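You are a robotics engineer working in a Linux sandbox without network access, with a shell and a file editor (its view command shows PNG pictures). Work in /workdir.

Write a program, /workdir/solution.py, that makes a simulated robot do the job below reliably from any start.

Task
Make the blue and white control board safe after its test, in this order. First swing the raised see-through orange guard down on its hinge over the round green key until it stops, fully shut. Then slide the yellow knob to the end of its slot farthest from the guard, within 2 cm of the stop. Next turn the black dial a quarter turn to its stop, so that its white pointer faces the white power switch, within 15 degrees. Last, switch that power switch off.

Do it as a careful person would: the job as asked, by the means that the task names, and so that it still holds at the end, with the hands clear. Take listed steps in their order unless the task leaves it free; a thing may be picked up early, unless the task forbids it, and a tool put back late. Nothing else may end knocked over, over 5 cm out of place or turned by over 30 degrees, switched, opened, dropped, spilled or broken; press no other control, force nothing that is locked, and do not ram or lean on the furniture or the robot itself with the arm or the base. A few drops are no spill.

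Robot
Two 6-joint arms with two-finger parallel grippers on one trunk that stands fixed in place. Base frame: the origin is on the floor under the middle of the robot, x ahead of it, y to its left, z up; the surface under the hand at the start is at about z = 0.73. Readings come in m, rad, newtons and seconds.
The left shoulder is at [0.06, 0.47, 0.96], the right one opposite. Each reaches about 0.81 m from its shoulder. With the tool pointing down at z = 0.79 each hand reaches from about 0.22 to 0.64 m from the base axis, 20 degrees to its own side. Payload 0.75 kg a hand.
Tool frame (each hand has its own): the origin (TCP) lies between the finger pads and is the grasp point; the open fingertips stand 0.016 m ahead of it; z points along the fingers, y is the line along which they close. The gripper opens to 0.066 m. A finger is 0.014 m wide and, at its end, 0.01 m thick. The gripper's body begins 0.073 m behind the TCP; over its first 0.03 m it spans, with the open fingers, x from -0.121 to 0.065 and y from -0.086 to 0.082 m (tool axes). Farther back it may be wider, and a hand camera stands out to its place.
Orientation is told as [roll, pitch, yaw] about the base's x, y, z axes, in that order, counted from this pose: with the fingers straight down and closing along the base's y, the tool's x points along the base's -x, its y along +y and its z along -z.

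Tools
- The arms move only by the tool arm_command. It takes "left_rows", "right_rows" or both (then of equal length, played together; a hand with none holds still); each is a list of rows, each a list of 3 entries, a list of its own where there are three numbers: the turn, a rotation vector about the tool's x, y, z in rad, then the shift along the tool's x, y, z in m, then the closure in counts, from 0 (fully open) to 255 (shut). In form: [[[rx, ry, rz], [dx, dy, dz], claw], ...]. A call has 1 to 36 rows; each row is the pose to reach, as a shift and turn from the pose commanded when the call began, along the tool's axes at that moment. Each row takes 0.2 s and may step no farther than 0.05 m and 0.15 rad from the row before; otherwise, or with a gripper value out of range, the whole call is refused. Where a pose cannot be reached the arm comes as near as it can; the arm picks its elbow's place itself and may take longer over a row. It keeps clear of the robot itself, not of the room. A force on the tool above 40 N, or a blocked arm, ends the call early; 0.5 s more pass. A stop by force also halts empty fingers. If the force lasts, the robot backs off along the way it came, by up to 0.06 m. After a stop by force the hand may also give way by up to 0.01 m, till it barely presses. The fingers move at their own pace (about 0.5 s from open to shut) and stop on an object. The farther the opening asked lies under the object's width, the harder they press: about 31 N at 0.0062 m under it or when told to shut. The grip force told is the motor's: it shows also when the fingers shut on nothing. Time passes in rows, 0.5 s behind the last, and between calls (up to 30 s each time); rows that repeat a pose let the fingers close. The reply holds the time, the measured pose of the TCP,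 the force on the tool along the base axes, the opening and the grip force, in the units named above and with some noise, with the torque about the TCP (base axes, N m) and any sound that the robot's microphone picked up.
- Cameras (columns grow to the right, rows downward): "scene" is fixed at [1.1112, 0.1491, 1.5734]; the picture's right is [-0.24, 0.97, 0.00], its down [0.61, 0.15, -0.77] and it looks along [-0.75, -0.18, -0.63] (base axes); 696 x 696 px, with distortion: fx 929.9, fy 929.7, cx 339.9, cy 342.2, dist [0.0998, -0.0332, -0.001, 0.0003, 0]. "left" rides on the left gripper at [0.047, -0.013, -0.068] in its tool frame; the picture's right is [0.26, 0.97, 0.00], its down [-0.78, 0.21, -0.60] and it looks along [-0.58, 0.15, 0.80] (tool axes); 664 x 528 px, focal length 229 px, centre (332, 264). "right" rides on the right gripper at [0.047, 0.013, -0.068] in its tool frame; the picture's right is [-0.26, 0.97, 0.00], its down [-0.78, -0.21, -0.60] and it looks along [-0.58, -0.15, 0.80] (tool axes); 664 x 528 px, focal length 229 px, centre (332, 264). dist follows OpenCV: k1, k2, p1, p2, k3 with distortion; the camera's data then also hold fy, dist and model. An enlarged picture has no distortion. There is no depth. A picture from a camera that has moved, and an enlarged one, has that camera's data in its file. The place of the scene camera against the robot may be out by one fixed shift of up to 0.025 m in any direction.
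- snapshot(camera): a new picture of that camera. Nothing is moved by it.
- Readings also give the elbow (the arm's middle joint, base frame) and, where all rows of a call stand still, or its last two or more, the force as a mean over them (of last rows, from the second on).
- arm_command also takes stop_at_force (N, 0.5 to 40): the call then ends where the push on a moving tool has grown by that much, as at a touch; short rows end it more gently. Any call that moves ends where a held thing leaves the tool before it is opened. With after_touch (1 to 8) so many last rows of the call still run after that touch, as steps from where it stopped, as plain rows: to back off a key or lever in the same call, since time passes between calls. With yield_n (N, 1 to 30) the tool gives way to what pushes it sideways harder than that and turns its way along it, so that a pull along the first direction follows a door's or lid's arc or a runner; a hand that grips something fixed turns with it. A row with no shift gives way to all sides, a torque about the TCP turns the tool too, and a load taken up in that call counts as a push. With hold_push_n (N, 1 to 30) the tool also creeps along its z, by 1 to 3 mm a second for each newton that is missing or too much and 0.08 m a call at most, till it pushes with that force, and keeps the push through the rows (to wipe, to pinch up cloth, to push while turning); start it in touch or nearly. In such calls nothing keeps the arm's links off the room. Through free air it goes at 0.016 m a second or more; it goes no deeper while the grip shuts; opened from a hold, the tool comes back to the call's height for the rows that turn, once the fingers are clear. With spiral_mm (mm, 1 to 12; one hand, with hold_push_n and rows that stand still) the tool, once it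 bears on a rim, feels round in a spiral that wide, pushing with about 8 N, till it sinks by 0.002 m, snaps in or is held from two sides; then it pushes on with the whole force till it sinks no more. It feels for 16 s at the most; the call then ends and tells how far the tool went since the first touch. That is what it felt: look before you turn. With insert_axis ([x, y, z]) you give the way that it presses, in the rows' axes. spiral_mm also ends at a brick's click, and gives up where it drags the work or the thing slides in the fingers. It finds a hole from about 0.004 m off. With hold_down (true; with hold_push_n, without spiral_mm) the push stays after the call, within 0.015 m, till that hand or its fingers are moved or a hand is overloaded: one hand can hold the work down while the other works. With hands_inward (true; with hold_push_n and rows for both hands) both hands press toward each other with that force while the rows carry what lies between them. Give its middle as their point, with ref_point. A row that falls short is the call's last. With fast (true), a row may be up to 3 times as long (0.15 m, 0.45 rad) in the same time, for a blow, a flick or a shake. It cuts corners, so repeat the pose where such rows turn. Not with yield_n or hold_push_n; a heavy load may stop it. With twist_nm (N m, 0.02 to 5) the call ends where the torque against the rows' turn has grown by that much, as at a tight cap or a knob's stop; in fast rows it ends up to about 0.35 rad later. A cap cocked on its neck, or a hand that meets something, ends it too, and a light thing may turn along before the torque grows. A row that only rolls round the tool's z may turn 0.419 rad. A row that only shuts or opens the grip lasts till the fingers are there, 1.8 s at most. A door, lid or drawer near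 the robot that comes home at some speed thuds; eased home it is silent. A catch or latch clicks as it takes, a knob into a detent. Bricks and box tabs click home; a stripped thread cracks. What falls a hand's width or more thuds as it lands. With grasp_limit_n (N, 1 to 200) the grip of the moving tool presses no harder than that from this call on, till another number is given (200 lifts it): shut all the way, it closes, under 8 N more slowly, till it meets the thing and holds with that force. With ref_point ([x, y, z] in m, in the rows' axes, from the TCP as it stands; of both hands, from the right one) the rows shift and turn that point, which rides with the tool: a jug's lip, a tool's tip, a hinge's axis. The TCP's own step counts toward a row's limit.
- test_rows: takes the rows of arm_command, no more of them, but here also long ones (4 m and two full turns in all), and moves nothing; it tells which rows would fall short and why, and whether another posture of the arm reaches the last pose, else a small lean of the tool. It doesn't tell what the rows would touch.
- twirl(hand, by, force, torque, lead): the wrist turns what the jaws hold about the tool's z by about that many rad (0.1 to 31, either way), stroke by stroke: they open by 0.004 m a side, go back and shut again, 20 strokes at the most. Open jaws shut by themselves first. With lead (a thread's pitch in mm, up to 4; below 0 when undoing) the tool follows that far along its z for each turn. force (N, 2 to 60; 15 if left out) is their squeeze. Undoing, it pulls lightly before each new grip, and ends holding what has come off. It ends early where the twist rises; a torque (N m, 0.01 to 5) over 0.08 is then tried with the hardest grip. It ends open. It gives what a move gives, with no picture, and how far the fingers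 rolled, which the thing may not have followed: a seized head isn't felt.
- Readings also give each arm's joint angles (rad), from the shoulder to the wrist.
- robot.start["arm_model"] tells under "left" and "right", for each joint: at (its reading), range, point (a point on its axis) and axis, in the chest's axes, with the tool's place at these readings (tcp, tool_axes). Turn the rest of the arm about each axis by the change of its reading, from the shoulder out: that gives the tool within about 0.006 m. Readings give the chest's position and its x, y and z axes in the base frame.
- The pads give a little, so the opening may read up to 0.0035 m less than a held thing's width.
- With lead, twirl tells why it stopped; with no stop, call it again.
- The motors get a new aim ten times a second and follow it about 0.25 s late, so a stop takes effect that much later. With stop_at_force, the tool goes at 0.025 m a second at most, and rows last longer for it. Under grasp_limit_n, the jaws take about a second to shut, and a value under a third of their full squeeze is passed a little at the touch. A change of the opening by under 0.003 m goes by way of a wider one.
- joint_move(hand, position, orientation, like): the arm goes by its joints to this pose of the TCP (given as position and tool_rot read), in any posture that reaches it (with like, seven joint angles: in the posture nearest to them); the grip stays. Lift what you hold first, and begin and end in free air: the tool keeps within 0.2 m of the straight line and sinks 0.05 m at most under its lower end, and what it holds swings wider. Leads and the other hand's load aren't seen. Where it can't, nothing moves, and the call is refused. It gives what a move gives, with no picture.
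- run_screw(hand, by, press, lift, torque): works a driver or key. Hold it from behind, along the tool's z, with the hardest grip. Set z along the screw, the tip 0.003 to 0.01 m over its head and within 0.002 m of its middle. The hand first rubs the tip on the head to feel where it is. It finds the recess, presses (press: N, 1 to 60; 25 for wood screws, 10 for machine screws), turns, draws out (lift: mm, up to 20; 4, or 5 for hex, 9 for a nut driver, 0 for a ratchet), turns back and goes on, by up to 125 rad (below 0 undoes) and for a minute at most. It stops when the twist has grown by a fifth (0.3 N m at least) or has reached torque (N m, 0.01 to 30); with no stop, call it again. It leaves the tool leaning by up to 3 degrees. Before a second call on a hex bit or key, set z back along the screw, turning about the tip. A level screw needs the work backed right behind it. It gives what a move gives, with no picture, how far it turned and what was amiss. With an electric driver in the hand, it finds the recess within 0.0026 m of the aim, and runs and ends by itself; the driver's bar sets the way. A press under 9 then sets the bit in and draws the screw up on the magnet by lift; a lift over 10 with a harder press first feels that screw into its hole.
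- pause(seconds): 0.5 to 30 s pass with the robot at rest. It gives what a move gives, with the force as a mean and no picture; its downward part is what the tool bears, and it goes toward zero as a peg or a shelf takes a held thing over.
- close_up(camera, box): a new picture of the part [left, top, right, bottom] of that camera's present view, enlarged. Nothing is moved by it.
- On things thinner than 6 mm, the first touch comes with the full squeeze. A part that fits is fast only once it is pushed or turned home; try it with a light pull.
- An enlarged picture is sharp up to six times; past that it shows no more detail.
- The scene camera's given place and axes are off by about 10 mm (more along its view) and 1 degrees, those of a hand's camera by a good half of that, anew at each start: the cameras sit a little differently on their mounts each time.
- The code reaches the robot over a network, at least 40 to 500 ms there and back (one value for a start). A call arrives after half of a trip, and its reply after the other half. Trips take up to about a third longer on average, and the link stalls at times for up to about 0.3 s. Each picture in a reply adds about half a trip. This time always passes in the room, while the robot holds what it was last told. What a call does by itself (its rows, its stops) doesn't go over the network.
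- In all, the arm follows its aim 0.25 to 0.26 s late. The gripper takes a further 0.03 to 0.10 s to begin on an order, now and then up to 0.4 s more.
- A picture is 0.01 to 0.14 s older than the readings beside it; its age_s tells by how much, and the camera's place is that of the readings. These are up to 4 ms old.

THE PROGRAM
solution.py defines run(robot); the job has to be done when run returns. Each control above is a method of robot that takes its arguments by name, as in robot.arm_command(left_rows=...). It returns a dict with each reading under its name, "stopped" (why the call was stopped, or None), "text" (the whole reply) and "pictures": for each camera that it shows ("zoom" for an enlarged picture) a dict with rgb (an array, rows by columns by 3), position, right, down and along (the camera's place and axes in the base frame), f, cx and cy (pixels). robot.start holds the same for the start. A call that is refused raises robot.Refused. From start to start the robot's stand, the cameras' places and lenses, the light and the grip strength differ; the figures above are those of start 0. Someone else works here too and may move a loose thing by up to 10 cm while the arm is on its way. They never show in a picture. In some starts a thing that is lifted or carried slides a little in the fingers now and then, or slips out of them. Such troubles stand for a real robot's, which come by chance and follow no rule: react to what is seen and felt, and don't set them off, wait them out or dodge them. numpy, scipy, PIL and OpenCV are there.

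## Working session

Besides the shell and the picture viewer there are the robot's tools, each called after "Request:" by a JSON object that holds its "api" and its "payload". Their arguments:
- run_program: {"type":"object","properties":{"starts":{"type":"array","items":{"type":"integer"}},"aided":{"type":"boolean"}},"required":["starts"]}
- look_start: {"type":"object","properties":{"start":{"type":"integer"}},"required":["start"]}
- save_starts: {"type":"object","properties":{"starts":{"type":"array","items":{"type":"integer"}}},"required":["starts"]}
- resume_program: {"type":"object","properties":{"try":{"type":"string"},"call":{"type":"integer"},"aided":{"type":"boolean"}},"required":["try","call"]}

Start 0 reads:
time_s: 0.0
left_position: [0.3381, 0.1051, 0.9997]
left_tool_rot: [0.009, 0.009, -0.002]
left_force: [0.1, -0.2, 0.8]
left_torque: [0.0, 0.02, -0.01]
left_finger_gap: 0.0657
left_gripper_force: 0.1
left_joint angles: [0.918, 0.361, 0.0, 1.276, 0.002, 1.517, 0.916]
left_elbow: [0.1597, 0.3408, 1.2199]
right_position: [0.2962, -0.194, 1.1297]
right_tool_rot: [-0.007, 0.005, 0.0]
right_force: [-0.4, 1.0, -0.5]
right_torque: [-0.04, 0.02, 0.0]
right_finger_gap: 0.066
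right_gripper_force: 0.0
right_joint angles: [0.862, 0.049, 0.0, 1.276, 0.0, 1.826, 0.862]
right_elbow: [0.1077, -0.4173, 1.2577]
chest position: [-0.0001, 0.0002, 0.96]
chest axes: [[1.0, 0.0, 0.0], [0.0, 1.0, 0.0], [0.0, 0.0, 1.0]]
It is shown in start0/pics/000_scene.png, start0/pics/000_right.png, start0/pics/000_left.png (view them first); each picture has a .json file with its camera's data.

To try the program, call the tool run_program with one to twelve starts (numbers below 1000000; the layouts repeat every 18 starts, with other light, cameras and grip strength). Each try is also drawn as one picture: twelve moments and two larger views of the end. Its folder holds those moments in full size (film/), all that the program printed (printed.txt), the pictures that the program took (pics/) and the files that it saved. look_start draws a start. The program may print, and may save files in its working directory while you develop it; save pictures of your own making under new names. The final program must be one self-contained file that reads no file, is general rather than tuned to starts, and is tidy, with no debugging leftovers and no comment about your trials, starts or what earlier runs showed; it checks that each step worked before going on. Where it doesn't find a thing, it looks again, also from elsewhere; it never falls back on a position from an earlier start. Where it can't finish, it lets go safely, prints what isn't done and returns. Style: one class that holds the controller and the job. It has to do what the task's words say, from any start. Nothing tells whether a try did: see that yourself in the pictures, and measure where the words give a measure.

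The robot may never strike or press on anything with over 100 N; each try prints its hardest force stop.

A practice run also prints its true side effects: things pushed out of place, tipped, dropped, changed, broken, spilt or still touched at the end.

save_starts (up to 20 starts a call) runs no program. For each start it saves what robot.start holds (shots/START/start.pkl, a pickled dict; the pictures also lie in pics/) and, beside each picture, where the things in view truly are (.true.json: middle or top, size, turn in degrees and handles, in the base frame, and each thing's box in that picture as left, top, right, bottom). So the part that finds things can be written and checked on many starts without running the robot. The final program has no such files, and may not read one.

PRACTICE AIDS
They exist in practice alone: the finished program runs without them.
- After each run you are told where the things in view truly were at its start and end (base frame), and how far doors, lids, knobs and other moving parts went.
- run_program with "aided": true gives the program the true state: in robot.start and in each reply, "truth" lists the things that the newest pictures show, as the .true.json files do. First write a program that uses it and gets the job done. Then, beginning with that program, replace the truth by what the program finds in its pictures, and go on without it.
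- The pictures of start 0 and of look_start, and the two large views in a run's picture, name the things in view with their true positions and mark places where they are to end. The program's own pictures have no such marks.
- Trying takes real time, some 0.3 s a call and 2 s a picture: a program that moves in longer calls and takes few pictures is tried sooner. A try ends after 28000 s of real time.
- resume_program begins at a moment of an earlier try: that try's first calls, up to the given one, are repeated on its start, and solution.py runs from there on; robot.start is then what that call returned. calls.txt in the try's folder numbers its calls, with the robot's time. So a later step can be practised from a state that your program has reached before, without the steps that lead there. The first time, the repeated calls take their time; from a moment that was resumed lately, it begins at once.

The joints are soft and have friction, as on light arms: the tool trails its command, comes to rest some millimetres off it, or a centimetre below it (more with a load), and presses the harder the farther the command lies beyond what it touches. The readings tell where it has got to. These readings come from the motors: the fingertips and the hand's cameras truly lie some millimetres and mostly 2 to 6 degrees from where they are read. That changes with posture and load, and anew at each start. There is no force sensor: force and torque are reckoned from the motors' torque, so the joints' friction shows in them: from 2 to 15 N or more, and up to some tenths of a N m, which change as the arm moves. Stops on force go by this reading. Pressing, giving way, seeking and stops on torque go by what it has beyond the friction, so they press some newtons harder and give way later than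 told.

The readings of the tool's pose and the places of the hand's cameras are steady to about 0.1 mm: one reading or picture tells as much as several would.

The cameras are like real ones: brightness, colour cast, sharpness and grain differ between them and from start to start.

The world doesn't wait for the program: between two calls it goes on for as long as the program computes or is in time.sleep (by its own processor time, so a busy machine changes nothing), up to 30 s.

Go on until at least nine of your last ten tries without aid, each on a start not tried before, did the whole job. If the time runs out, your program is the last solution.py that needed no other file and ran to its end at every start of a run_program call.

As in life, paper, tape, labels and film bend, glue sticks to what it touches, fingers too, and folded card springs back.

```bash
cd /workdir; ls -laR . | head -50; cat start0/pics/*.json; nproc; free -g; python3 -c "import cv2, scipy, numpy; print(cv2.__version__, scipy.__version__, numpy.__version__)"
```

```text
.:
total 16
drwxr-xr-x  4 agent agent 4096 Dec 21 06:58 .
drwxr-xr-x 22 root  root  4096 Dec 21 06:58 ..
drwxr-xr-x  2 agent agent 4096 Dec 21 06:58 pics
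drwxr-xr-x  3 agent agent 4096 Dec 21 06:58 start0

./pics:
total 8
drwxr-xr-x 2 agent agent 4096 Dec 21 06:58 .
drwxr-xr-x 4 agent agent 4096 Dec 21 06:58 ..

./start0:
total 12
drwxr-xr-x 3 agent agent 4096 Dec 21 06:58 .
drwxr-xr-x 4 agent agent 4096 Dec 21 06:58 ..
drwxr-xr-x 2 agent agent 4096 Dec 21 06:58 pics

./start0/pics:
total 1288
drwxr-xr-x 2 agent agent   4096 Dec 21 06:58 .
drwxr-xr-x 3 agent agent   4096 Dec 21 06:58 ..
-rw-r--r-- 1 agent agent    196 Jan  1  1970 000_left.json
-rw-r--r-- 1 agent agent 389154 Jan  1  1970 000_left.png
-rw-r--r-- 1 agent agent    200 Jan  1  1970 000_right.json
-rw-r--r-- 1 agent agent 384686 Jan  1  1970 000_right.png
-rw-r--r-- 1 agent agent    276 Jan  1  1970 000_scene.json
-rw-r--r-- 1 agent agent 519225 Jan  1  1970 000_scene.png
{"position": [0.2913, 0.0917, 1.0676], "right": [-0.2541, 0.9671, 0.01], "down": [0.7813, 0.1991, 0.5915], "along": [0.5701, 0.1581, -0.8062], "f": 228.9, "cx": 332.0, "cy": 264.0, "age_s": 0.029}{"position": [0.2488, -0.1814, 1.1978], "right": [0.2567, 0.9664, -0.0093], "down": [0.779, -0.2012, 0.5938], "along": [0.5721, -0.1596, -0.8046], "f": 228.9, "cx": 332.0, "cy": 264.0, "age_s": 0.048}{"position": [1.1112, 0.1491, 1.5734], "right": [-0.2373, 0.9714, 0.0], "down": [0.6147, 0.1501, -0.7743], "along": [-0.7522, -0.1837, -0.6328], "f": 929.9, "cx": 339.9, "cy": 342.2, "fy": 929.7, "dist": [0.0998, -0.0332, -0.001, 0.0003, 0], "model": "radial", "age_s": 0.026}2
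               total        used        free      shared  buff/cache   available
Mem:               3           0           3           0           0           3
Swap:              0           0           0
4.12.0 1.16.1 2.3.5
```

View /workdir/start0/pics/000_scene.png

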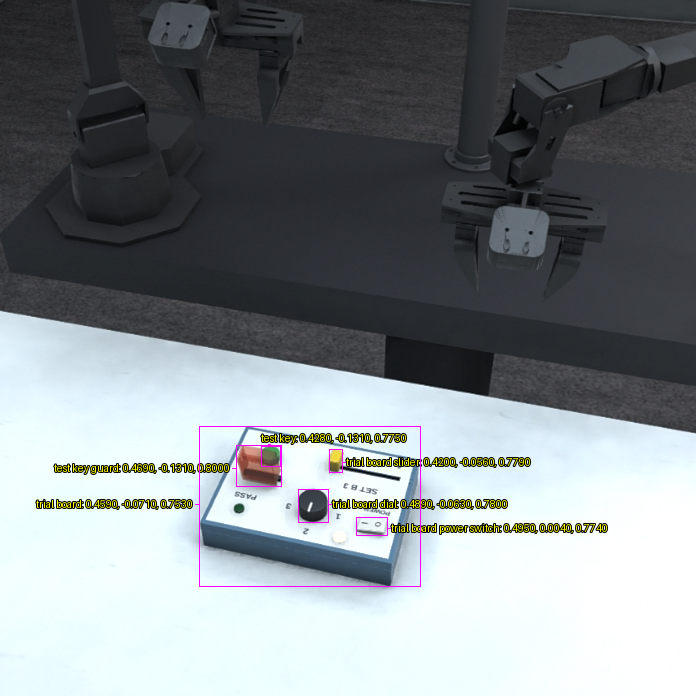

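View /workdir/start0/pics/000_left.png

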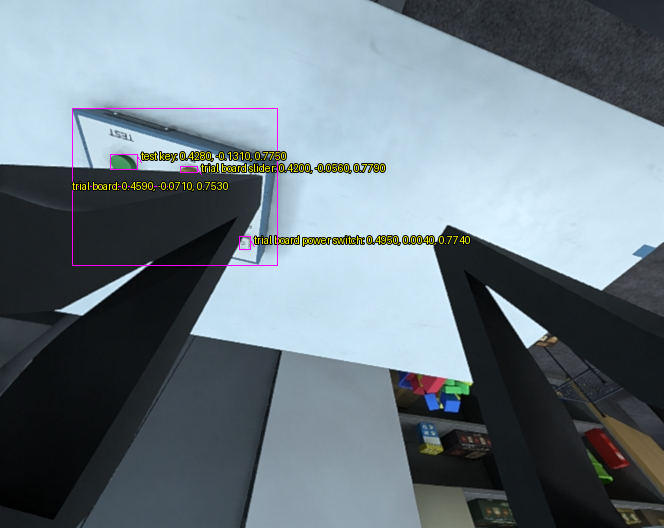

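View /workdir/start0/pics/000_right.png

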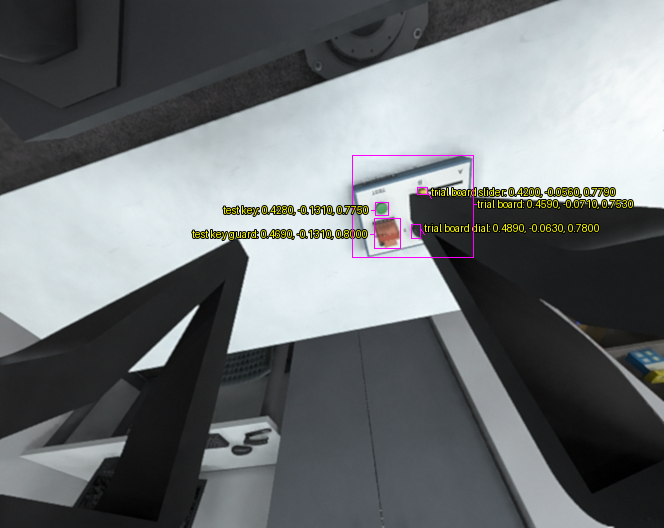

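Request:
{"api": "save_starts", "payload": {"starts": [0,1,2,3,4,5,6,7,8,9,10,11,12,13,14,15,16,17]}}

```text
shots/0: start.pkl, pics/000_scene.true.json, pics/000_right.true.json, pics/000_left.true.json
shots/1: start.pkl, pics/000_scene.true.json, pics/000_right.true.json, pics/000_left.true.json
shots/2: start.pkl, pics/000_scene.true.json, pics/000_right.true.json, pics/000_left.true.json
shots/3: start.pkl, pics/000_scene.true.json, pics/000_right.true.json, pics/000_left.true.json
shots/4: start.pkl, pics/000_scene.true.json, pics/000_right.true.json, pics/000_left.true.json
shots/5: start.pkl, pics/000_scene.true.json, pics/000_right.true.json, pics/000_left.true.json
shots/6: start.pkl, pics/000_scene.true.json, pics/000_right.true.json, pics/000_left.true.json
shots/7: start.pkl, pics/000_scene.true.json, pics/000_right.true.json, pics/000_left.true.json
shots/8: start.pkl, pics/000_scene.true.json, pics/000_right.true.json, pics/000_left.true.json
shots/9: start.pkl, pics/000_scene.true.json, pics/000_right.true.json, pics/000_left.true.json
shots/10: start.pkl, pics/000_scene.true.json, pics/000_right.true.json, pics/000_left.true.json
shots/11: start.pkl, pics/000_scene.true.json, pics/000_right.true.json, pics/000_left.true.json
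shots/12: start.pkl, pics/000_scene.true.json, pics/000_right.true.json, pics/000_left.true.json
shots/13: start.pkl, pics/000_scene.true.json, pics/000_right.true.json, pics/000_left.true.json
shots/14: start.pkl, pics/000_scene.true.json, pics/000_right.true.json, pics/000_left.true.json
shots/15: start.pkl, pics/000_scene.true.json, pics/000_right.true.json, pics/000_left.true.json
shots/16: start.pkl, pics/000_scene.true.json, pics/000_right.true.json, pics/000_left.true.json
shots/17: start.pkl, pics/000_scene.true.json, pics/000_right.true.json, pics/000_left.true.json
```

```bash
cd /workdir; ls -R shots/0; cat shots/0/pics/000_scene.true.json; echo; python3 -c "
import pickle, numpy as np
s=pickle.load(open('shots/0/start.pkl','rb'))
for k,v in s.items():
    if k=='pictures':
        for c,p in v.items(): print(c,{a:(b if a!='rgb' else b.shape) for a,b in p.items()})
    else: print(k,':',v)
"
python3 -c "
from PIL import Image
W=Image.new('RGB',(6*348,3*348))
for i in range(18):
    W.paste(Image.open(f'shots/{i}/pics/000_scene.png').resize((348,348)),((i%6)*348,(i//6)*348))
W.save('m_scene.png')
"
```

```text
shots/0:
pics
start.pkl

shots/0/pics:
000_left.json
000_left.png
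000_left.true.json
000_right.json
000_right.png
000_right.true.json
000_scene.json
000_scene.png
000_scene.true.json
{"time_s": 0.0, "things": [{"name": "test key guard", "centre": [0.469, -0.131, 0.8], "handles": [[0.48, -0.131, 0.826]], "moves": "turns", "axis": [0.0, 1.0, 0.0], "pivot": [0.454, -0.131, 0.776], "now": 105.0, "shut_open": [0.0, 105.0], "box": [236, 445, 281, 486]}, {"name": "trial board slider", "centre": [0.42, -0.056, 0.779], "handles": [[0.42, -0.056, 0.781]], "moves": "slides", "axis": [0.0, -1.0, 0.0], "now": 0.07, "shut_open": [0.0, 0.07], "box": [329, 449, 342, 472]}, {"name": "trial board dial", "centre": [0.489, -0.063, 0.78], "handles": [[0.489, -0.063, 0.781]], "moves": "turns", "axis": [0.0, 0.0, -1.0], "pivot": [0.489, -0.063, 0.771], "now": 90.0, "shut_open": [0.0, 180.0], "box": [298, 489, 328, 522]}, {"name": "trial board power switch", "centre": [0.495, 0.004, 0.774], "handles": [[0.495, -0.006, 0.776]], "moves": "turns", "axis": [1.0, 0.0, 0.0], "pivot": [0.495, 0.004, 0.772], "now": 9.0, "shut_open": [-9.0, 9.0], "box": [356, 517, 387, 535]}, {"name": "trial board", "centre": [0.459, -0.071, 0.753], "size": [0.21, 0.15, 0.046], "yaw": -90.0, "tilt": 0, "foot_top_z": [0.73, 0.776], "box": [199, 426, 420, 586]}, {"name": "test key", "centre": [0.428, -0.131, 0.775], "handles": [[0.428, -0.131, 0.781]], "moves": "slides", "axis": [0.0, 0.0, -1.0], "now": -0.0, "shut_open": [0.0, 0.003], "box": [261, 446, 280, 466]}]}
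stopped : None
text : time_s: 0.0
left_position: [0.3381, 0.1051, 0.9997]
left_tool_rot: [0.009, 0.009, -0.002]
left_force: [0.1, -0.2, 0.8]
left_torque: [0.0, 0.02, -0.01]
left_finger_gap: 0.0657
left_gripper_force: 0.1
left_joint angles: [0.918, 0.361, 0.0, 1.276, 0.002, 1.517, 0.916]
left_elbow: [0.1597, 0.3408, 1.2199]
right_position: [0.2962, -0.194, 1.1297]
right_tool_rot: [-0.007, 0.005, 0.0]
right_force: [-0.4, 1.0, -0.5]
right_torque: [-0.04, 0.02, 0.0]
right_finger_gap: 0.066
right_gripper_force: 0.0
right_joint angles: [0.862, 0.049, 0.0, 1.276, 0.0, 1.826, 0.862]
right_elbow: [0.1077, -0.4173, 1.2577]
chest position: [-0.0001, 0.0002, 0.96]
chest axes: [[1.0, 0.0, 0.0], [0.0, 1.0, 0.0], [0.0, 0.0, 1.0]]
time_s : 0.0
left_position : [0.3381, 0.1051, 0.9997]
left_tool_rot : [0.009, 0.009, -0.002]
left_force : [0.1, -0.2, 0.8]
left_torque : [0.0, 0.02, -0.01]
left_finger_gap : 0.0657
left_gripper_force : 0.1
left_joint angles : [0.918, 0.361, 0.0, 1.276, 0.002, 1.517, 0.916]
left_elbow : [0.1597, 0.3408, 1.2199]
right_position : [0.2962, -0.194, 1.1297]
right_tool_rot : [-0.007, 0.005, 0.0]
right_force : [-0.4, 1.0, -0.5]
right_torque : [-0.04, 0.02, 0.0]
right_finger_gap : 0.066
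right_gripper_force : 0.0
right_joint angles : [0.862, 0.049, 0.0, 1.276, 0.0, 1.826, 0.862]
right_elbow : [0.1077, -0.4173, 1.2577]
chest position : [-0.0001, 0.0002, 0.96]
chest axes : [[1.0, 0.0, 0.0], [0.0, 1.0, 0.0], [0.0, 0.0, 1.0]]
scene {'position': array([1.1112, 0.1491, 1.5734]), 'right': array([-0.2373,  0.9714,  0.    ]), 'down': array([ 0.6147,  0.1501, -0.7743]), 'along': array([-0.7522, -0.1837, -0.6328]), 'f': 929.9, 'cx': 339.9, 'cy': 342.2, 'fy': 929.7, 'dist': array([ 0.0998, -0.0332, -0.001 ,  0.0003,  0.    ]), 'model': 'radial', 'age_s': 0.026, 'rgb': (696, 696, 3)}
right {'position': array([ 0.2488, -0.1814,  1.1978]), 'right': array([ 0.2567,  0.9664, -0.0093]), 'down': array([ 0.779 , -0.2012,  0.5938]), 'along': array([ 0.5721, -0.1596, -0.8046]), 'f': 228.9, 'cx': 332.0, 'cy': 264.0, 'age_s': 0.048, 'rgb': (528, 664, 3)}
left {'position': array([0.2913, 0.0917, 1.0676]), 'right': array([-0.2541,  0.9671,  0.01  ]), 'down': array([0.7813, 0.1991, 0.5915]), 'along': array([ 0.5701,  0.1581, -0.8062]), 'f': 228.9, 'cx': 332.0, 'cy': 264.0, 'age_s': 0.029, 'rgb': (528, 664, 3)}
arm_model : {'left': {'at': [0.91874, 0.36198, 0.00017, 1.27531, 0.00262, 1.51669, 0.91665], 'range': [[-3.05433, 3.05433], [-1.81514, 1.22173], [0.0, 0.0], [0.03491, 3.10669], [-3.05433, 3.05433], [-1.8326, 2.19911], [-3.05433, 3.05433]], 'point': [[0.06, 0.47, -0.048], [0.06, 0.47, 0.0], [0.06, 0.47, 0.0], [0.1583, 0.3413, 0.2595], [0.2794, 0.1827, 0.2461], [0.3399, 0.1033, 0.2395], [0.3389, 0.1042, 0.1348]], 'axis': [[0.0, 0.0, -1.0], [0.7949, 0.6068, 0.0], [0.0, 0.0, 0.0], [0.7949, 0.6068, 0.0], [-0.6054, 0.7931, 0.0666], [0.7948, 0.6069, -0.0026], [0.0097, -0.0084, 0.9999]], 'slides': [False, False, False, False, False, False, False], 'tcp': [0.338, 0.105, 0.0398], 'tool_axes':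 [[-1.0, 0.0012, 0.0089], [0.0012, 1.0, 0.0083], [-0.0089, 0.0084, -0.9999]]}, 'right': {'at': [0.86237, 0.04939, 0.0, 1.27636, 0.00035, 1.82596, 0.86149], 'range': [[-3.05433, 3.05433], [-1.81514, 1.22173], [0.0, 0.0], [0.03491, 3.10669], [-3.05433, 3.05433], [-1.8326, 2.19911], [-3.05433, 3.05433]], 'point': [[0.06, -0.47, -0.0481], [0.06, -0.47, 0.0], [0.06, -0.47, 0.0], [0.1084, -0.4136, 0.2967], [0.2346, -0.2662, 0.3452], [0.2977, -0.1926, 0.3695], [0.297, -0.1934, 0.2647]], 'axis': [[0.0, 0.0, 1.0], [-0.7593, 0.6507, 0.0], [0.0, 0.0, 0.0], [-0.7593, 0.6507, 0.0], [0.6313, 0.7367, 0.2425], [-0.7594, 0.6506, 0.0003], [-0.0069, -0.0076, -0.9999]], 'slides': [False, False, False, False, False, False, False], 'tcp': [0.2964, -0.1941, 0.1697], 'tool_axes': [[-1.0, 0.0, 0.0061], [0.0, 1.0, -0.0076], [-0.0061, -0.0076, -1.0]]}}
```

View /workdir/m_scene.png

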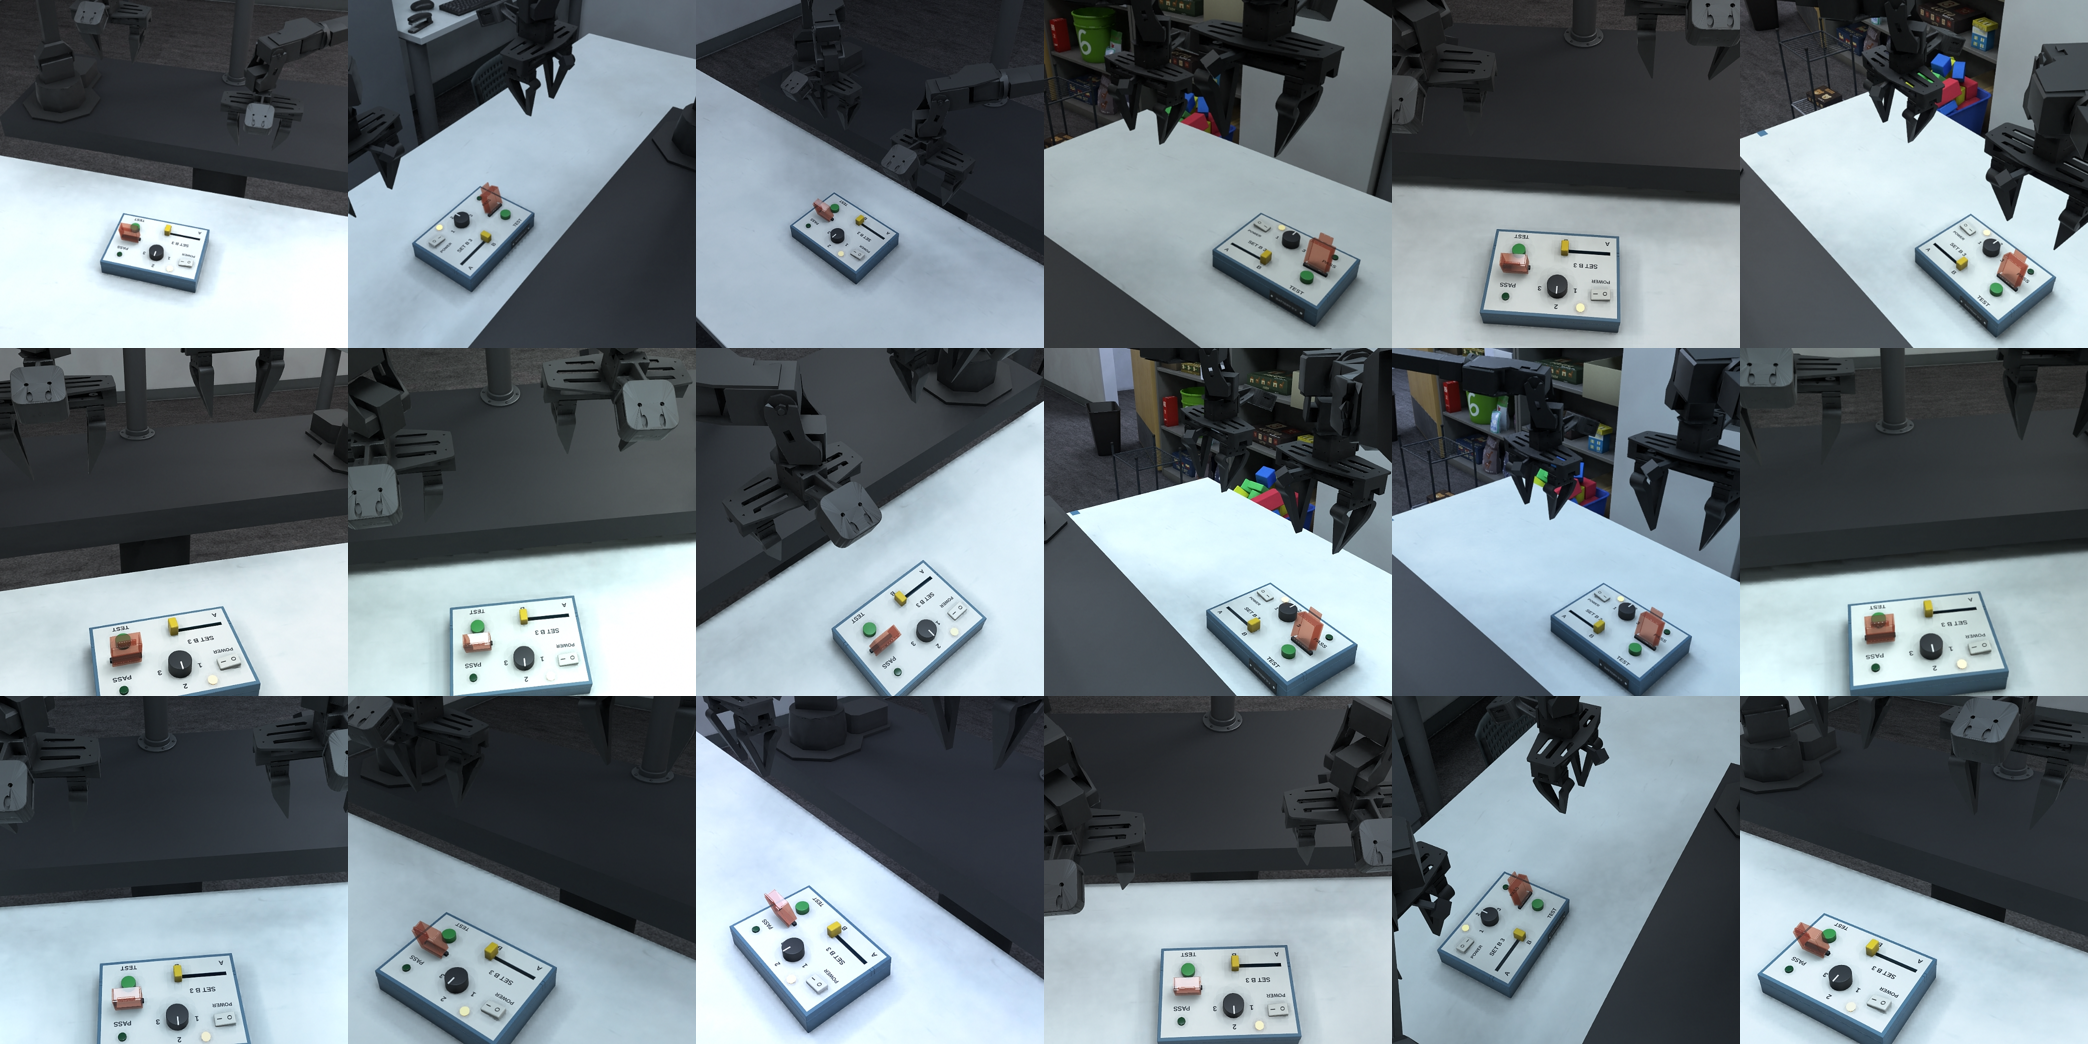

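```bash
cd /workdir; cat > tab.py <<'E'
import pickle, json, numpy as np,sys
for i in range(18):
    s=pickle.load(open(f'shots/{i}/start.pkl','rb'))
    T={}
    for c in ['scene','left','right']:
        for t in json.load(open(f'shots/{i}/pics/000_{c}.true.json'))['things']: T.setdefault(t['name'],t)
    b=T['trial board']; c=np.array(b['centre'])
    print(i,b['centre'],b['size'],b['yaw'],b['foot_top_z'],'L',s['left_position'],s['left_tool_rot'],'R',s['right_position'],s['right_tool_rot'],'chest',s['chest position'], s['chest axes'][0], 'cam',s['pictures']['scene']['position'],s['pictures']['scene']['f'],s['pictures']['scene']['rgb'].shape, s['pictures']['left']['f'], s['pictures']['right']['f'])
    a=np.radians(b['yaw']+90); R=np.array([[np.cos(a),np.sin(a),0],[-np.sin(a),np.cos(a),0],[0,0,1]])
    print('    ',[(n.replace('trial board ',''),np.round(R@(np.array(t['centre'])-c)*1000).astype(int).tolist(),t.get('now')) for n,t in T.items() if n!='trial board'])
E
python3 tab.py
python3 -c "
from PIL import Image
import json
W=Image.new('RGB',(3*640,2*560))
for k,i in enumerate([3,7,8,9,13,16]):
    b=[t for t in json.load(open(f'shots/{i}/pics/000_scene.true.json'))['things'] if t['name']=='trial board'][0]['box']
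    cx,cy=(b[0]+b[2])//2,(b[1]+b[3])//2
    W.paste(Image.open(f'shots/{i}/pics/000_scene.png').crop((cx-160,cy-140,cx+160,cy+140)).resize((640,560),Image.BICUBIC),((k%3)*640,(k//3)*560))
W.save('m_zoom.png')
"
```

```text
0 [0.459, -0.071, 0.753] [0.21, 0.15, 0.046] -90.0 [0.73, 0.776] L [0.3381, 0.1051, 0.9997] [0.009, 0.009, -0.002] R [0.2962, -0.194, 1.1297] [-0.007, 0.005, 0.0] chest [-0.0001, 0.0002, 0.96] [1.0, 0.0, 0.0] cam [1.1112 0.1491 1.5734] 929.9 (696, 696, 3) 228.9 228.9
     [('test key guard', [10, -60, 47], 105.0), ('slider', [-39, 15, 26], 0.07), ('dial', [30, 8, 27], 90.0), ('power switch', [36, 75, 21], 9.0), ('test key', [-31, -60, 22], -0.0)]
1 [0.359, -0.021, 0.753] [0.21, 0.15, 0.046] -90.0 [0.73, 0.776] L [0.3787, 0.178, 0.9997] [0.009, 0.009, -0.002] R [0.2701, -0.1059, 1.0646] [-0.012, 0.007, -0.002] chest [0.0001, -0.0001, 0.9601] [1.0, -0.0002, 0.0] cam [-0.0506  0.4139  1.4345] 868.3 (696, 696, 3) 228.9 228.9
     [('test key guard', [10, -60, 47], 105.0), ('slider', [-39, 15, 26], 0.07), ('dial', [30, 8, 27], 90.0), ('power switch', [36, 75, 21], 9.0), ('test key', [-31, -60, 22], -0.0)]
2 [0.409, -0.021, 0.753] [0.21, 0.15, 0.046] -90.0 [0.73, 0.776] L [0.3789, 0.1772, 1.0001] [0.007, 0.009, -0.002] R [0.3321, -0.122, 0.9997] [-0.01, 0.009, 0.002] chest [0.0, -0.0001, 0.96] [1.0, -0.0002, 0.0] cam [0.9149 0.5045 1.5853] 929.9 (696, 696, 3) 228.9 228.9
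     [('test key guard', [10, -60, 47], 105.0), ('slider', [-39, 15, 26], 0.07), ('dial', [30, 8, 27], 90.0), ('power switch', [36, 75, 21], 9.0), ('test key', [-31, -60, 22], -0.0)]
3 [0.459, -0.071, 0.753] [0.21, 0.15, 0.046] -90.0 [0.73, 0.776] L [0.3323, 0.1232, 1.0006] [0.009, 0.005, -0.002] R [0.2599, -0.1289, 1.0991] [-0.009, 0.006, 0.0] chest [-0.0, 0.0, 0.9598] [1.0, -0.0002, 0.0] cam [-0.0953 -0.3823  1.3085] 929.9 (696, 696, 3) 228.9 228.9
     [('test key guard', [10, -60, 47], 105.0), ('slider', [-39, 15, 26], 0.07), ('dial', [30, 8, 27], 90.0), ('power switch', [36, 75, 21], 9.0), ('test key', [-31, -60, 22], -0.0)]
4 [0.359, -0.021, 0.753] [0.21, 0.15, 0.046] -90.0 [0.73, 0.776] L [0.2601, 0.1294, 1.1005] [0.01, 0.005, -0.001] R [0.3178, -0.1565, 1.0417] [-0.007, 0.005, 0.002] chest [0.0, 0.0001, 0.96] [1.0, 0.0, 0.0] cam [0.7018 0.0185 1.4351] 929.9 (696, 696, 3) 228.9 228.9
     [('test key guard', [10, -60, 47], 105.0), ('slider', [-39, 15, 26], 0.07), ('dial', [30, 8, 27], 90.0), ('power switch', [36, 75, 21], 9.0), ('test key', [-31, -60, 22], -0.0)]
5 [0.409, -0.021, 0.753] [0.21, 0.15, 0.046] -90.0 [0.73, 0.776] L [0.332, 0.1228, 1.027] [0.01, 0.007, -0.002] R [0.3163, -0.1588, 1.0324] [-0.005, 0.007, 0.004] chest [-0.0002, 0.0, 0.9598] [1.0, 0.0, 0.0] cam [-0.0421 -0.3936  1.427 ] 929.9 (696, 696, 3) 228.9 228.9
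     [('test key guard', [10, -60, 47], 105.0), ('slider', [-39, 15, 26], 0.07), ('dial', [30, 8, 27], 90.0), ('power switch', [36, 75, 21], 9.0), ('test key', [-31, -60, 22], -0.0)]
6 [0.459, -0.071, 0.753] [0.21, 0.15, 0.046] -90.0 [0.73, 0.776] L [0.2817, 0.0703, 1.0588] [0.011, 0.004, 0.0] R [0.3735, -0.1881, 1.0286] [-0.009, 0.007, 0.004] chest [0.0001, 0.0001, 0.9601] [1.0, 0.0, 0.0] cam [ 0.9007 -0.1689  1.2768] 927.8 (696, 696, 3) 228.9 228.9
     [('test key guard', [10, -60, 47], 105.0), ('slider', [-39, 15, 26], 0.07), ('dial', [30, 8, 27], 90.0), ('power switch', [36, 75, 21], 9.0), ('test key', [-31, -60, 22], -0.0)]
7 [0.359, -0.021, 0.753] [0.21, 0.15, 0.046] -90.0 [0.73, 0.776] L [0.2728, 0.099, 1.0827] [0.011, 0.005, 0.0] R [0.3183, -0.1547, 1.056] [-0.005, 0.009, 0.002] chest [-0.0001, 0.0001, 0.9601] [1.0, 0.0, 0.0] cam [ 0.6852 -0.0222  1.457 ] 929.9 (696, 696, 3) 228.9 228.9
     [('test key guard', [10, -60, 47], 105.0), ('slider', [-39, 15, 26], 0.07), ('dial', [30, 8, 27], 90.0), ('power switch', [36, 75, 21], 9.0), ('test key', [-31, -60, 22], -0.0)]
8 [0.409, -0.021, 0.753] [0.21, 0.15, 0.046] -90.0 [0.73, 0.776] L [0.2639, 0.1208, 1.0927] [0.011, 0.009, 0.0] R [0.3229, -0.1444, 1.033] [-0.007, 0.009, 0.002] chest [-0.0001, -0.0001, 0.9601] [1.0, 0.0, 0.0] cam [ 0.6244 -0.2751  1.4685] 929.9 (696, 696, 3) 228.9 228.9
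     [('test key guard', [10, -60, 47], 105.0), ('slider', [-39, 15, 26], 0.07), ('dial', [30, 8, 27], 90.0), ('power switch', [36, 75, 21], 9.0), ('test key', [-31, -60, 22], -0.0)]
9 [0.359, -0.021, 0.753] [0.21, 0.15, 0.046] -90.0 [0.73, 0.776] L [0.3311, 0.1269, 0.9999] [0.011, 0.007, -0.002] R [0.334, -0.1165, 0.9996] [-0.011, 0.007, 0.002] chest [-0.0002, -0.0001, 0.9599] [1.0, 0.0, 0.0] cam [-0.0998 -0.4747  1.2922] 929.9 (696, 696, 3) 228.9 228.9
     [('test key guard', [10, -60, 47], 105.0), ('slider', [-39, 15, 26], 0.07), ('dial', [30, 8, 27], 90.0), ('power switch', [36, 75, 21], 9.0), ('test key', [-31, -60, 22], -0.0)]
10 [0.409, -0.021, 0.753] [0.21, 0.15, 0.046] -90.0 [0.73, 0.776] L [0.3352, 0.1154, 0.9998] [0.007, 0.005, 0.0] R [0.3174, -0.1575, 1.0766] [-0.005, 0.005, 0.002] chest [0.0, -0.0, 0.9599] [1.0, 0.0, 0.0] cam [-0.1181 -0.4204  1.3533] 929.9 (696, 696, 3) 228.9 228.9
     [('test key guard', [10, -60, 47], 105.0), ('slider', [-39, 15, 26], 0.07), ('dial', [30, 8, 27], 90.0), ('power switch', [36, 75, 21], 9.0), ('test key', [-31, -60, 22], -0.0)]
11 [0.359, -0.021, 0.753] [0.21, 0.15, 0.046] -90.0 [0.73, 0.776] L [0.3259, 0.1388, 1.0639] [0.008, 0.007, -0.002] R [0.3144, -0.1627, 1.0526] [-0.011, 0.008, 0.002] chest [0.0, 0.0, 0.9599] [1.0, -0.0002, 0.0] cam [ 0.8013 -0.0772  1.3038] 929.9 (696, 696, 3) 228.9 228.9
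     [('test key guard', [10, -60, 47], 105.0), ('slider', [-39, 15, 26], 0.07), ('dial', [30, 8, 27], 90.0), ('power switch', [36, 75, 21], 9.0), ('test key', [-31, -60, 22], -0.0)]
12 [0.409, -0.021, 0.753] [0.21, 0.15, 0.046] -90.0 [0.73, 0.776] L [0.3168, 0.1578, 1.0542] [0.008, 0.007, -0.002] R [0.3209, -0.15, 1.0504] [-0.011, 0.007, 0.002] chest [-0.0001, 0.0001, 0.9599] [1.0, 0.0, 0.0] cam [ 0.7655 -0.0342  1.4089] 929.9 (696, 696, 3) 228.9 228.9
     [('test key guard', [10, -60, 47], 105.0), ('slider', [-39, 15, 26], 0.07), ('dial', [30, 8, 27], 90.0), ('power switch', [36, 75, 21], 9.0), ('test key', [-31, -60, 22], -0.0)]
13 [0.409, -0.021, 0.753] [0.21, 0.15, 0.046] -90.0 [0.73, 0.776] L [0.2632, 0.1231, 1.0775] [0.012, 0.007, 0.0] R [0.3379, -0.1053, 0.9994] [-0.012, 0.005, 0.0] chest [0.0, 0.0001, 0.96] [1.0, 0.0, 0.0] cam [0.7648 0.3053 1.2996] 929.9 (696, 696, 3) 228.9 228.9
     [('test key guard', [10, -60, 47], 105.0), ('slider', [-39, 15, 26], 0.07), ('dial', [30, 8, 27], 90.0), ('power switch', [36, 75, 21], 9.0), ('test key', [-31, -60, 22], -0.0)]
14 [0.409, -0.021, 0.753] [0.21, 0.15, 0.046] -90.0 [0.73, 0.776] L [0.2652, 0.1181, 1.0913] [0.011, 0.005, -0.002] R [0.3806, -0.1727, 0.9997] [-0.007, 0.008, 0.002] chest [0.0001, 0.0001, 0.9599] [1.0, -0.0002, 0.0] cam [0.6526 0.41   1.3195] 929.9 (696, 696, 3) 228.9 228.9
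     [('test key guard', [10, -60, 47], 105.0), ('slider', [-39, 15, 26], 0.07), ('dial', [30, 8, 27], 90.0), ('power switch', [36, 75, 21], 9.0), ('test key', [-31, -60, 22], -0.0)]
15 [0.409, -0.021, 0.753] [0.21, 0.15, 0.046] -90.0 [0.73, 0.776] L [0.3336, 0.1192, 0.9993] [0.01, 0.007, 0.0] R [0.3723, -0.1902, 1.0001] [-0.007, 0.009, 0.001] chest [0.0001, -0.0001, 0.9598] [1.0, -0.0002, 0.0] cam [ 0.7297 -0.0427  1.4709] 929.9 (696, 696, 3) 228.9 228.9
     [('test key guard', [10, -60, 47], 105.0), ('slider', [-39, 15, 26], 0.07), ('dial', [30, 8, 27], 90.0), ('power switch', [36, 75, 21], 9.0), ('test key', [-31, -60, 22], -0.0)]
16 [0.409, -0.021, 0.753] [0.21, 0.15, 0.046] -90.0 [0.73, 0.776] L [0.3768, 0.1819, 1.0004] [0.009, 0.009, -0.002] R [0.3329, -0.1212, 1.0305] [-0.012, 0.009, 0.0] chest [-0.0001, -0.0001, 0.96] [1.0, -0.0002, 0.0] cam [0.0686 0.375  1.4902] 929.9 (696, 696, 3) 228.9 228.9
     [('test key guard', [10, -60, 47], 105.0), ('slider', [-39, 15, 26], 0.07), ('dial', [30, 8, 27], 90.0), ('power switch', [36, 75, 21], 9.0), ('test key', [-31, -60, 22], -0.0)]
17 [0.409, -0.021, 0.753] [0.21, 0.15, 0.046] -90.0 [0.73, 0.776] L [0.3197, 0.1522, 1.0286] [0.009, 0.007, -0.002] R [0.2695, -0.1055, 1.0612] [-0.009, 0.007, 0.002] chest [0.0, -0.0001, 0.96] [1.0, 0.0, 0.0] cam [0.7946 0.2749 1.2871] 929.9 (696, 696, 3) 228.9 228.9
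     [('test key guard', [10, -60, 47], 105.0), ('slider', [-39, 15, 26], 0.07), ('dial', [30, 8, 27], 90.0), ('power switch', [36, 75, 21], 9.0), ('test key', [-31, -60, 22], -0.0)]
```

View /workdir/m_zoom.png

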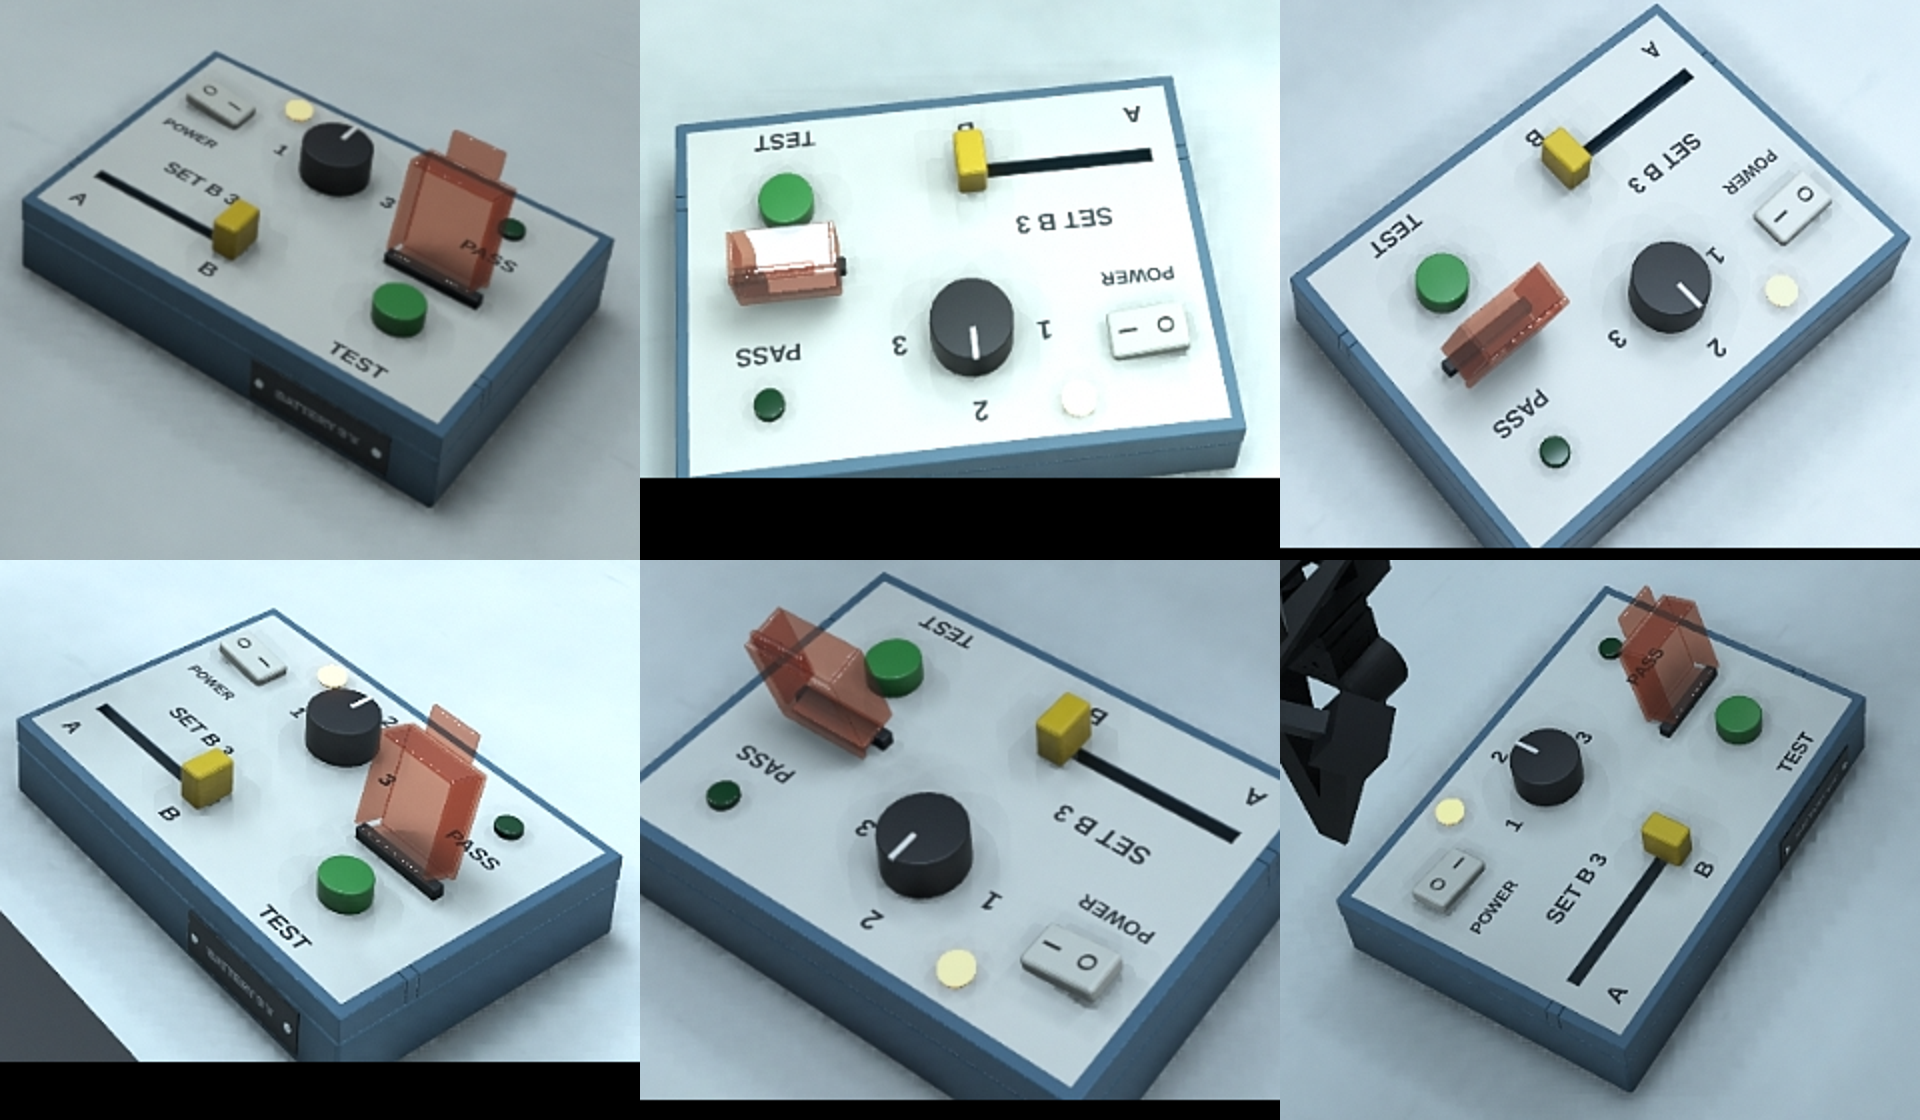

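```bash
cd /workdir; cat > solution.py <<'E'
import numpy as np, pickle
from scipy.spatial.transform import Rotation as Rot
DOWN=np.diag([-1.,1,-1])
def toolR(r): return Rot.from_euler('xyz',r).as_matrix()@DOWN
def run(robot):
    log=[('start',robot.start)]
    st={'r':robot.start}
    def rec(n,r):
        log.append((n,r)); st['r']=r
        print(n,'|',r['text'].replace('\n',' ; ')[:900], list(r.get('pictures',{})))
        return r
    def move(h,p,R,claw,n=None):
        r=st['r']; p0=np.array(r[h+'_position']); R0=toolR(r[h+'_tool_rot'])
        d=R0.T@(np.array(p)-p0); w=Rot.from_matrix(R0.T@R).as_rotvec()
        n=n or int(max(np.linalg.norm(d)/0.025,np.linalg.norm(w)/0.1))+1
        rows=[[list(w*k/n),list(d*k/n),claw] for k in range(1,n+1)]
        rows+= [rows[-1]]*2
        print('target',np.round(p,4))
        return rec('move',robot.arm_command(**{h+'_rows':rows}))
    T={t['name']:t for t in robot.start['truth']} if isinstance(robot.start['truth'],list) else {t['name']:t for t in robot.start['truth']['things']}
    c=np.array(T['trial board']['centre']); c[2]=0.77
    move('left',[0.28,0.28,1.02],DOWN,0)
    move('right',c+[-0.03,-0.02,0.16],DOWN,0)
    rec('snap',robot.snapshot(camera='right'))
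    move('right',c+[-0.03,-0.02,0.16],DOWN,255)
    rec('snap',robot.snapshot(camera='right'))
    rec('zoom',robot.close_up(camera='right',box=[270,140,400,250]))
    move('right',c+[0.03,-0.06,0.10],DOWN,255)
    rec('snap',robot.snapshot(camera='right'))
    rec('zoom',robot.close_up(camera='scene',box=[200,330,440,600]))
    move('right',c+[-0.039,0.0,0.06],DOWN,255)
    rec('snap',robot.snapshot(camera='right'))
    move('right',c+[-0.039,0.0,0.06],DOWN,0)
    rec('snap',robot.snapshot(camera='right'))
    rec('zoom',robot.close_up(camera='right',box=[200,100,480,320]))
    move('right',c+[-0.039,0.0,0.15],DOWN,0)
    pickle.dump(log,open('log.pkl','wb'))
E
```

```text
(no output)
```

Request:
{"api": "run_program", "payload": {"starts": [0], "aided": true}}

```text
start 0: the program crashed; ended at 6 s after 3 calls; force stops 0; side effects: none; picture: runs/002_start0/film.png
truly, at the start (base frame, m): test key guard middle [0.469, -0.131, 0.8], turned to 105.0 degrees (shut 0.0, open 105.0); trial board slider middle [0.42, -0.056, 0.779], slid to 0.07 (shut 0.0, open 0.07); trial board dial middle [0.489, -0.063, 0.78], turned to 90.0 degrees (shut 0.0, open 180.0); trial board power switch middle [0.495, 0.004, 0.774], turned to 9.0 degrees (shut -9.0, open 9.0); trial board middle [0.459, -0.071, 0.753], turned -90.0 degrees; test key middle [0.428, -0.131, 0.775], slid to -0.0 (shut 0.0, open 0.003)
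truly, at the end (base frame, m): test key guard middle [0.469, -0.131, 0.8], turned to 105.0 degrees (shut 0.0, open 105.0); trial board slider middle [0.42, -0.056, 0.779], slid to 0.07 (shut 0.0, open 0.07); trial board dial middle [0.489, -0.063, 0.78], turned to 90.0 degrees (shut 0.0, open 180.0); trial board power switch middle [0.495, 0.004, 0.774], turned to 9.0 degrees (shut -9.0, open 9.0); test key middle [0.428, -0.131, 0.775], slid to -0.0 (shut 0.0, open 0.003); trial board middle [0.459, -0.071, 0.753], turned -90.0 degrees
truly, parts that move: test key guard turns from 0 (shut) to 105 (open) degrees: 105 at the start, 105 to 105 on the way, 105 at the end; trial board slider slides from 0 (shut) to 70 (open) mm: 70 at the start, 70 to 70 on the way, 70 at the end; trial board dial turns from 0 (shut) to 180 (open) degrees: 90 at the start, 90 to 90 on the way, 90 at the end; trial board power switch turns from -9 (shut) to 9 (open) degrees: 9 at the start, 9 to 9 on the way, 9 at the end; test key slides from 0 (shut) to 3 (open) mm: -0 at the start, -0 to -0 on the way, -0 at the end
target [0.28 0.28 1.02]
move | time_s: 2.7 ; left_position: [0.2823, 0.2773, 1.0179] ; left_tool_rot: [-0.002, 0.007, 0.002] ; left_force: [9.2, -10.5, 2.2] ; left_mean force: [9.68, -9.03, 2.98] ; left_torque: [-0.02, -0.19, 0.02] ; left_finger_gap: 0.0657 ; left_gripper_force: 0.1 ; left_joint angles: [0.71, -0.199, 0.0, 1.932, 0.005, 1.414, 0.71] ; left_elbow: [0.06, 0.4711, 1.2641] ; right_position: [0.2965, -0.1942, 1.1296] ; right_tool_rot: [-0.008, 0.005, 0.0] ; right_force: [1.8, 1.4, 3.4] ; right_mean force: [2.05, 2.08, 3.26] ; right_torque: [-0.11, 0.16, 0.01] ; right_finger_gap: 0.066 ; right_gripper_force: 0.0 ; right_joint angles: [0.862, 0.049, 0.0, 1.278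, -0.002, 1.826, 0.862] ; right_elbow: [0.1077, -0.4173, 1.2577] ; left joints allow a turn about the tool's z of: [3.665, -2.269] ; chest position: [-0.0001, 0.0002, 0.96] ; chest axes: [[1.0, 0.0, 0.0], [0.0, 1.0, 0.0], [0.0, 0.0, 1.0]] []
target [ 0.429 -0.091  0.93 ]
move | time_s: 5.9 ; left_position: [0.2819, 0.2778, 1.0177] ; left_tool_rot: [0.0, 0.007, 0.002] ; left_force: [7.1, -7.6, 0.3] ; left_mean force: [7.6, -7.18, 0.67] ; left_torque: [-0.1, -0.28, 0.01] ; left_finger_gap: 0.0657 ; left_gripper_force: 0.1 ; left_joint angles: [0.71, -0.201, 0.0, 1.934, 0.005, 1.414, 0.71] ; left_elbow: [0.06, 0.4711, 1.2641] ; right_position: [0.4241, -0.0911, 0.9314] ; right_tool_rot: [-0.005, 0.007, 0.002] ; right_force: [-17.1, -17.1, -3.7] ; right_mean force: [-16.57, -16.09, -2.81] ; right_torque: [-0.31, 0.17, -0.01] ; right_finger_gap: 0.066 ; right_gripper_force: 0.1 ; right_joint angles: [0.805, 0.651, 0.0, 1.025, 0.002, 1.475, 0.803] ; right_elbow: [0.2189, -0.3031, 1.1593] ; right joints allow a turn about the tool's z of: [2.269, -3.84] ; chest position: [-0.0001, 0.0002, 0.96] ; chest axes: [[1.0, 0.0, 0.0], [0.0, 1.0, 0.0], [0.0, 0.0, 1.0]] []
snap | taken ['right']
Traceback (most recent call last):
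  File "solution.py", line 25, in run
    move('right',c+[-0.03,-0.02,0.16],DOWN,255)
    ~~~~^^^^^^^^^^^^^^^^^^^^^^^^^^^^^^^^^^^^^^^
  File "solution.py", line 13, in move
    r=st['r']; p0=np.array(r[h+'_position']); R0=toolR(r[h+'_tool_rot'])
                           ~^^^^^^^^^^^^^^^
KeyError: 'right_position'
```

```bash
cd /workdir; sed -i "s/log.append((n,r)); st\['r'\]=r/log.append((n,r)); st['r']={**st['r'],**r}/; s/print(n,'|',r\['text'\].*/print(n,{k:v for k,v in r.items() if k.startswith('right_') and k[6:] in('position','tool_rot','force','finger_gap')})/" solution.py; ls runs/002_start0 runs/002_start0/*; cat runs/002_start0/calls.txt | cut -c1-200
```

```text
runs/002_start0/calls.txt
runs/002_start0/film.png
runs/002_start0/printed.txt
runs/002_start0/solution.py

runs/002_start0:
calls.txt
film
film.png
pics
printed.txt
solution.py

runs/002_start0/film:
00_0s.png
01_0s.png
02_0s.png
03_6s.png
04_6s.png
05_6s.png
06_6s.png
07_6s.png
08_6s.png
09_6s.png
10_6s.png
11_6s.png

runs/002_start0/pics:
000_left.json
000_left.png
000_right.json
000_right.png
000_scene.json
000_scene.png
004_right.json
004_right.png
1 2.7 s arm_command
2 5.9 s arm_command
3 6.0 s snapshot
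```

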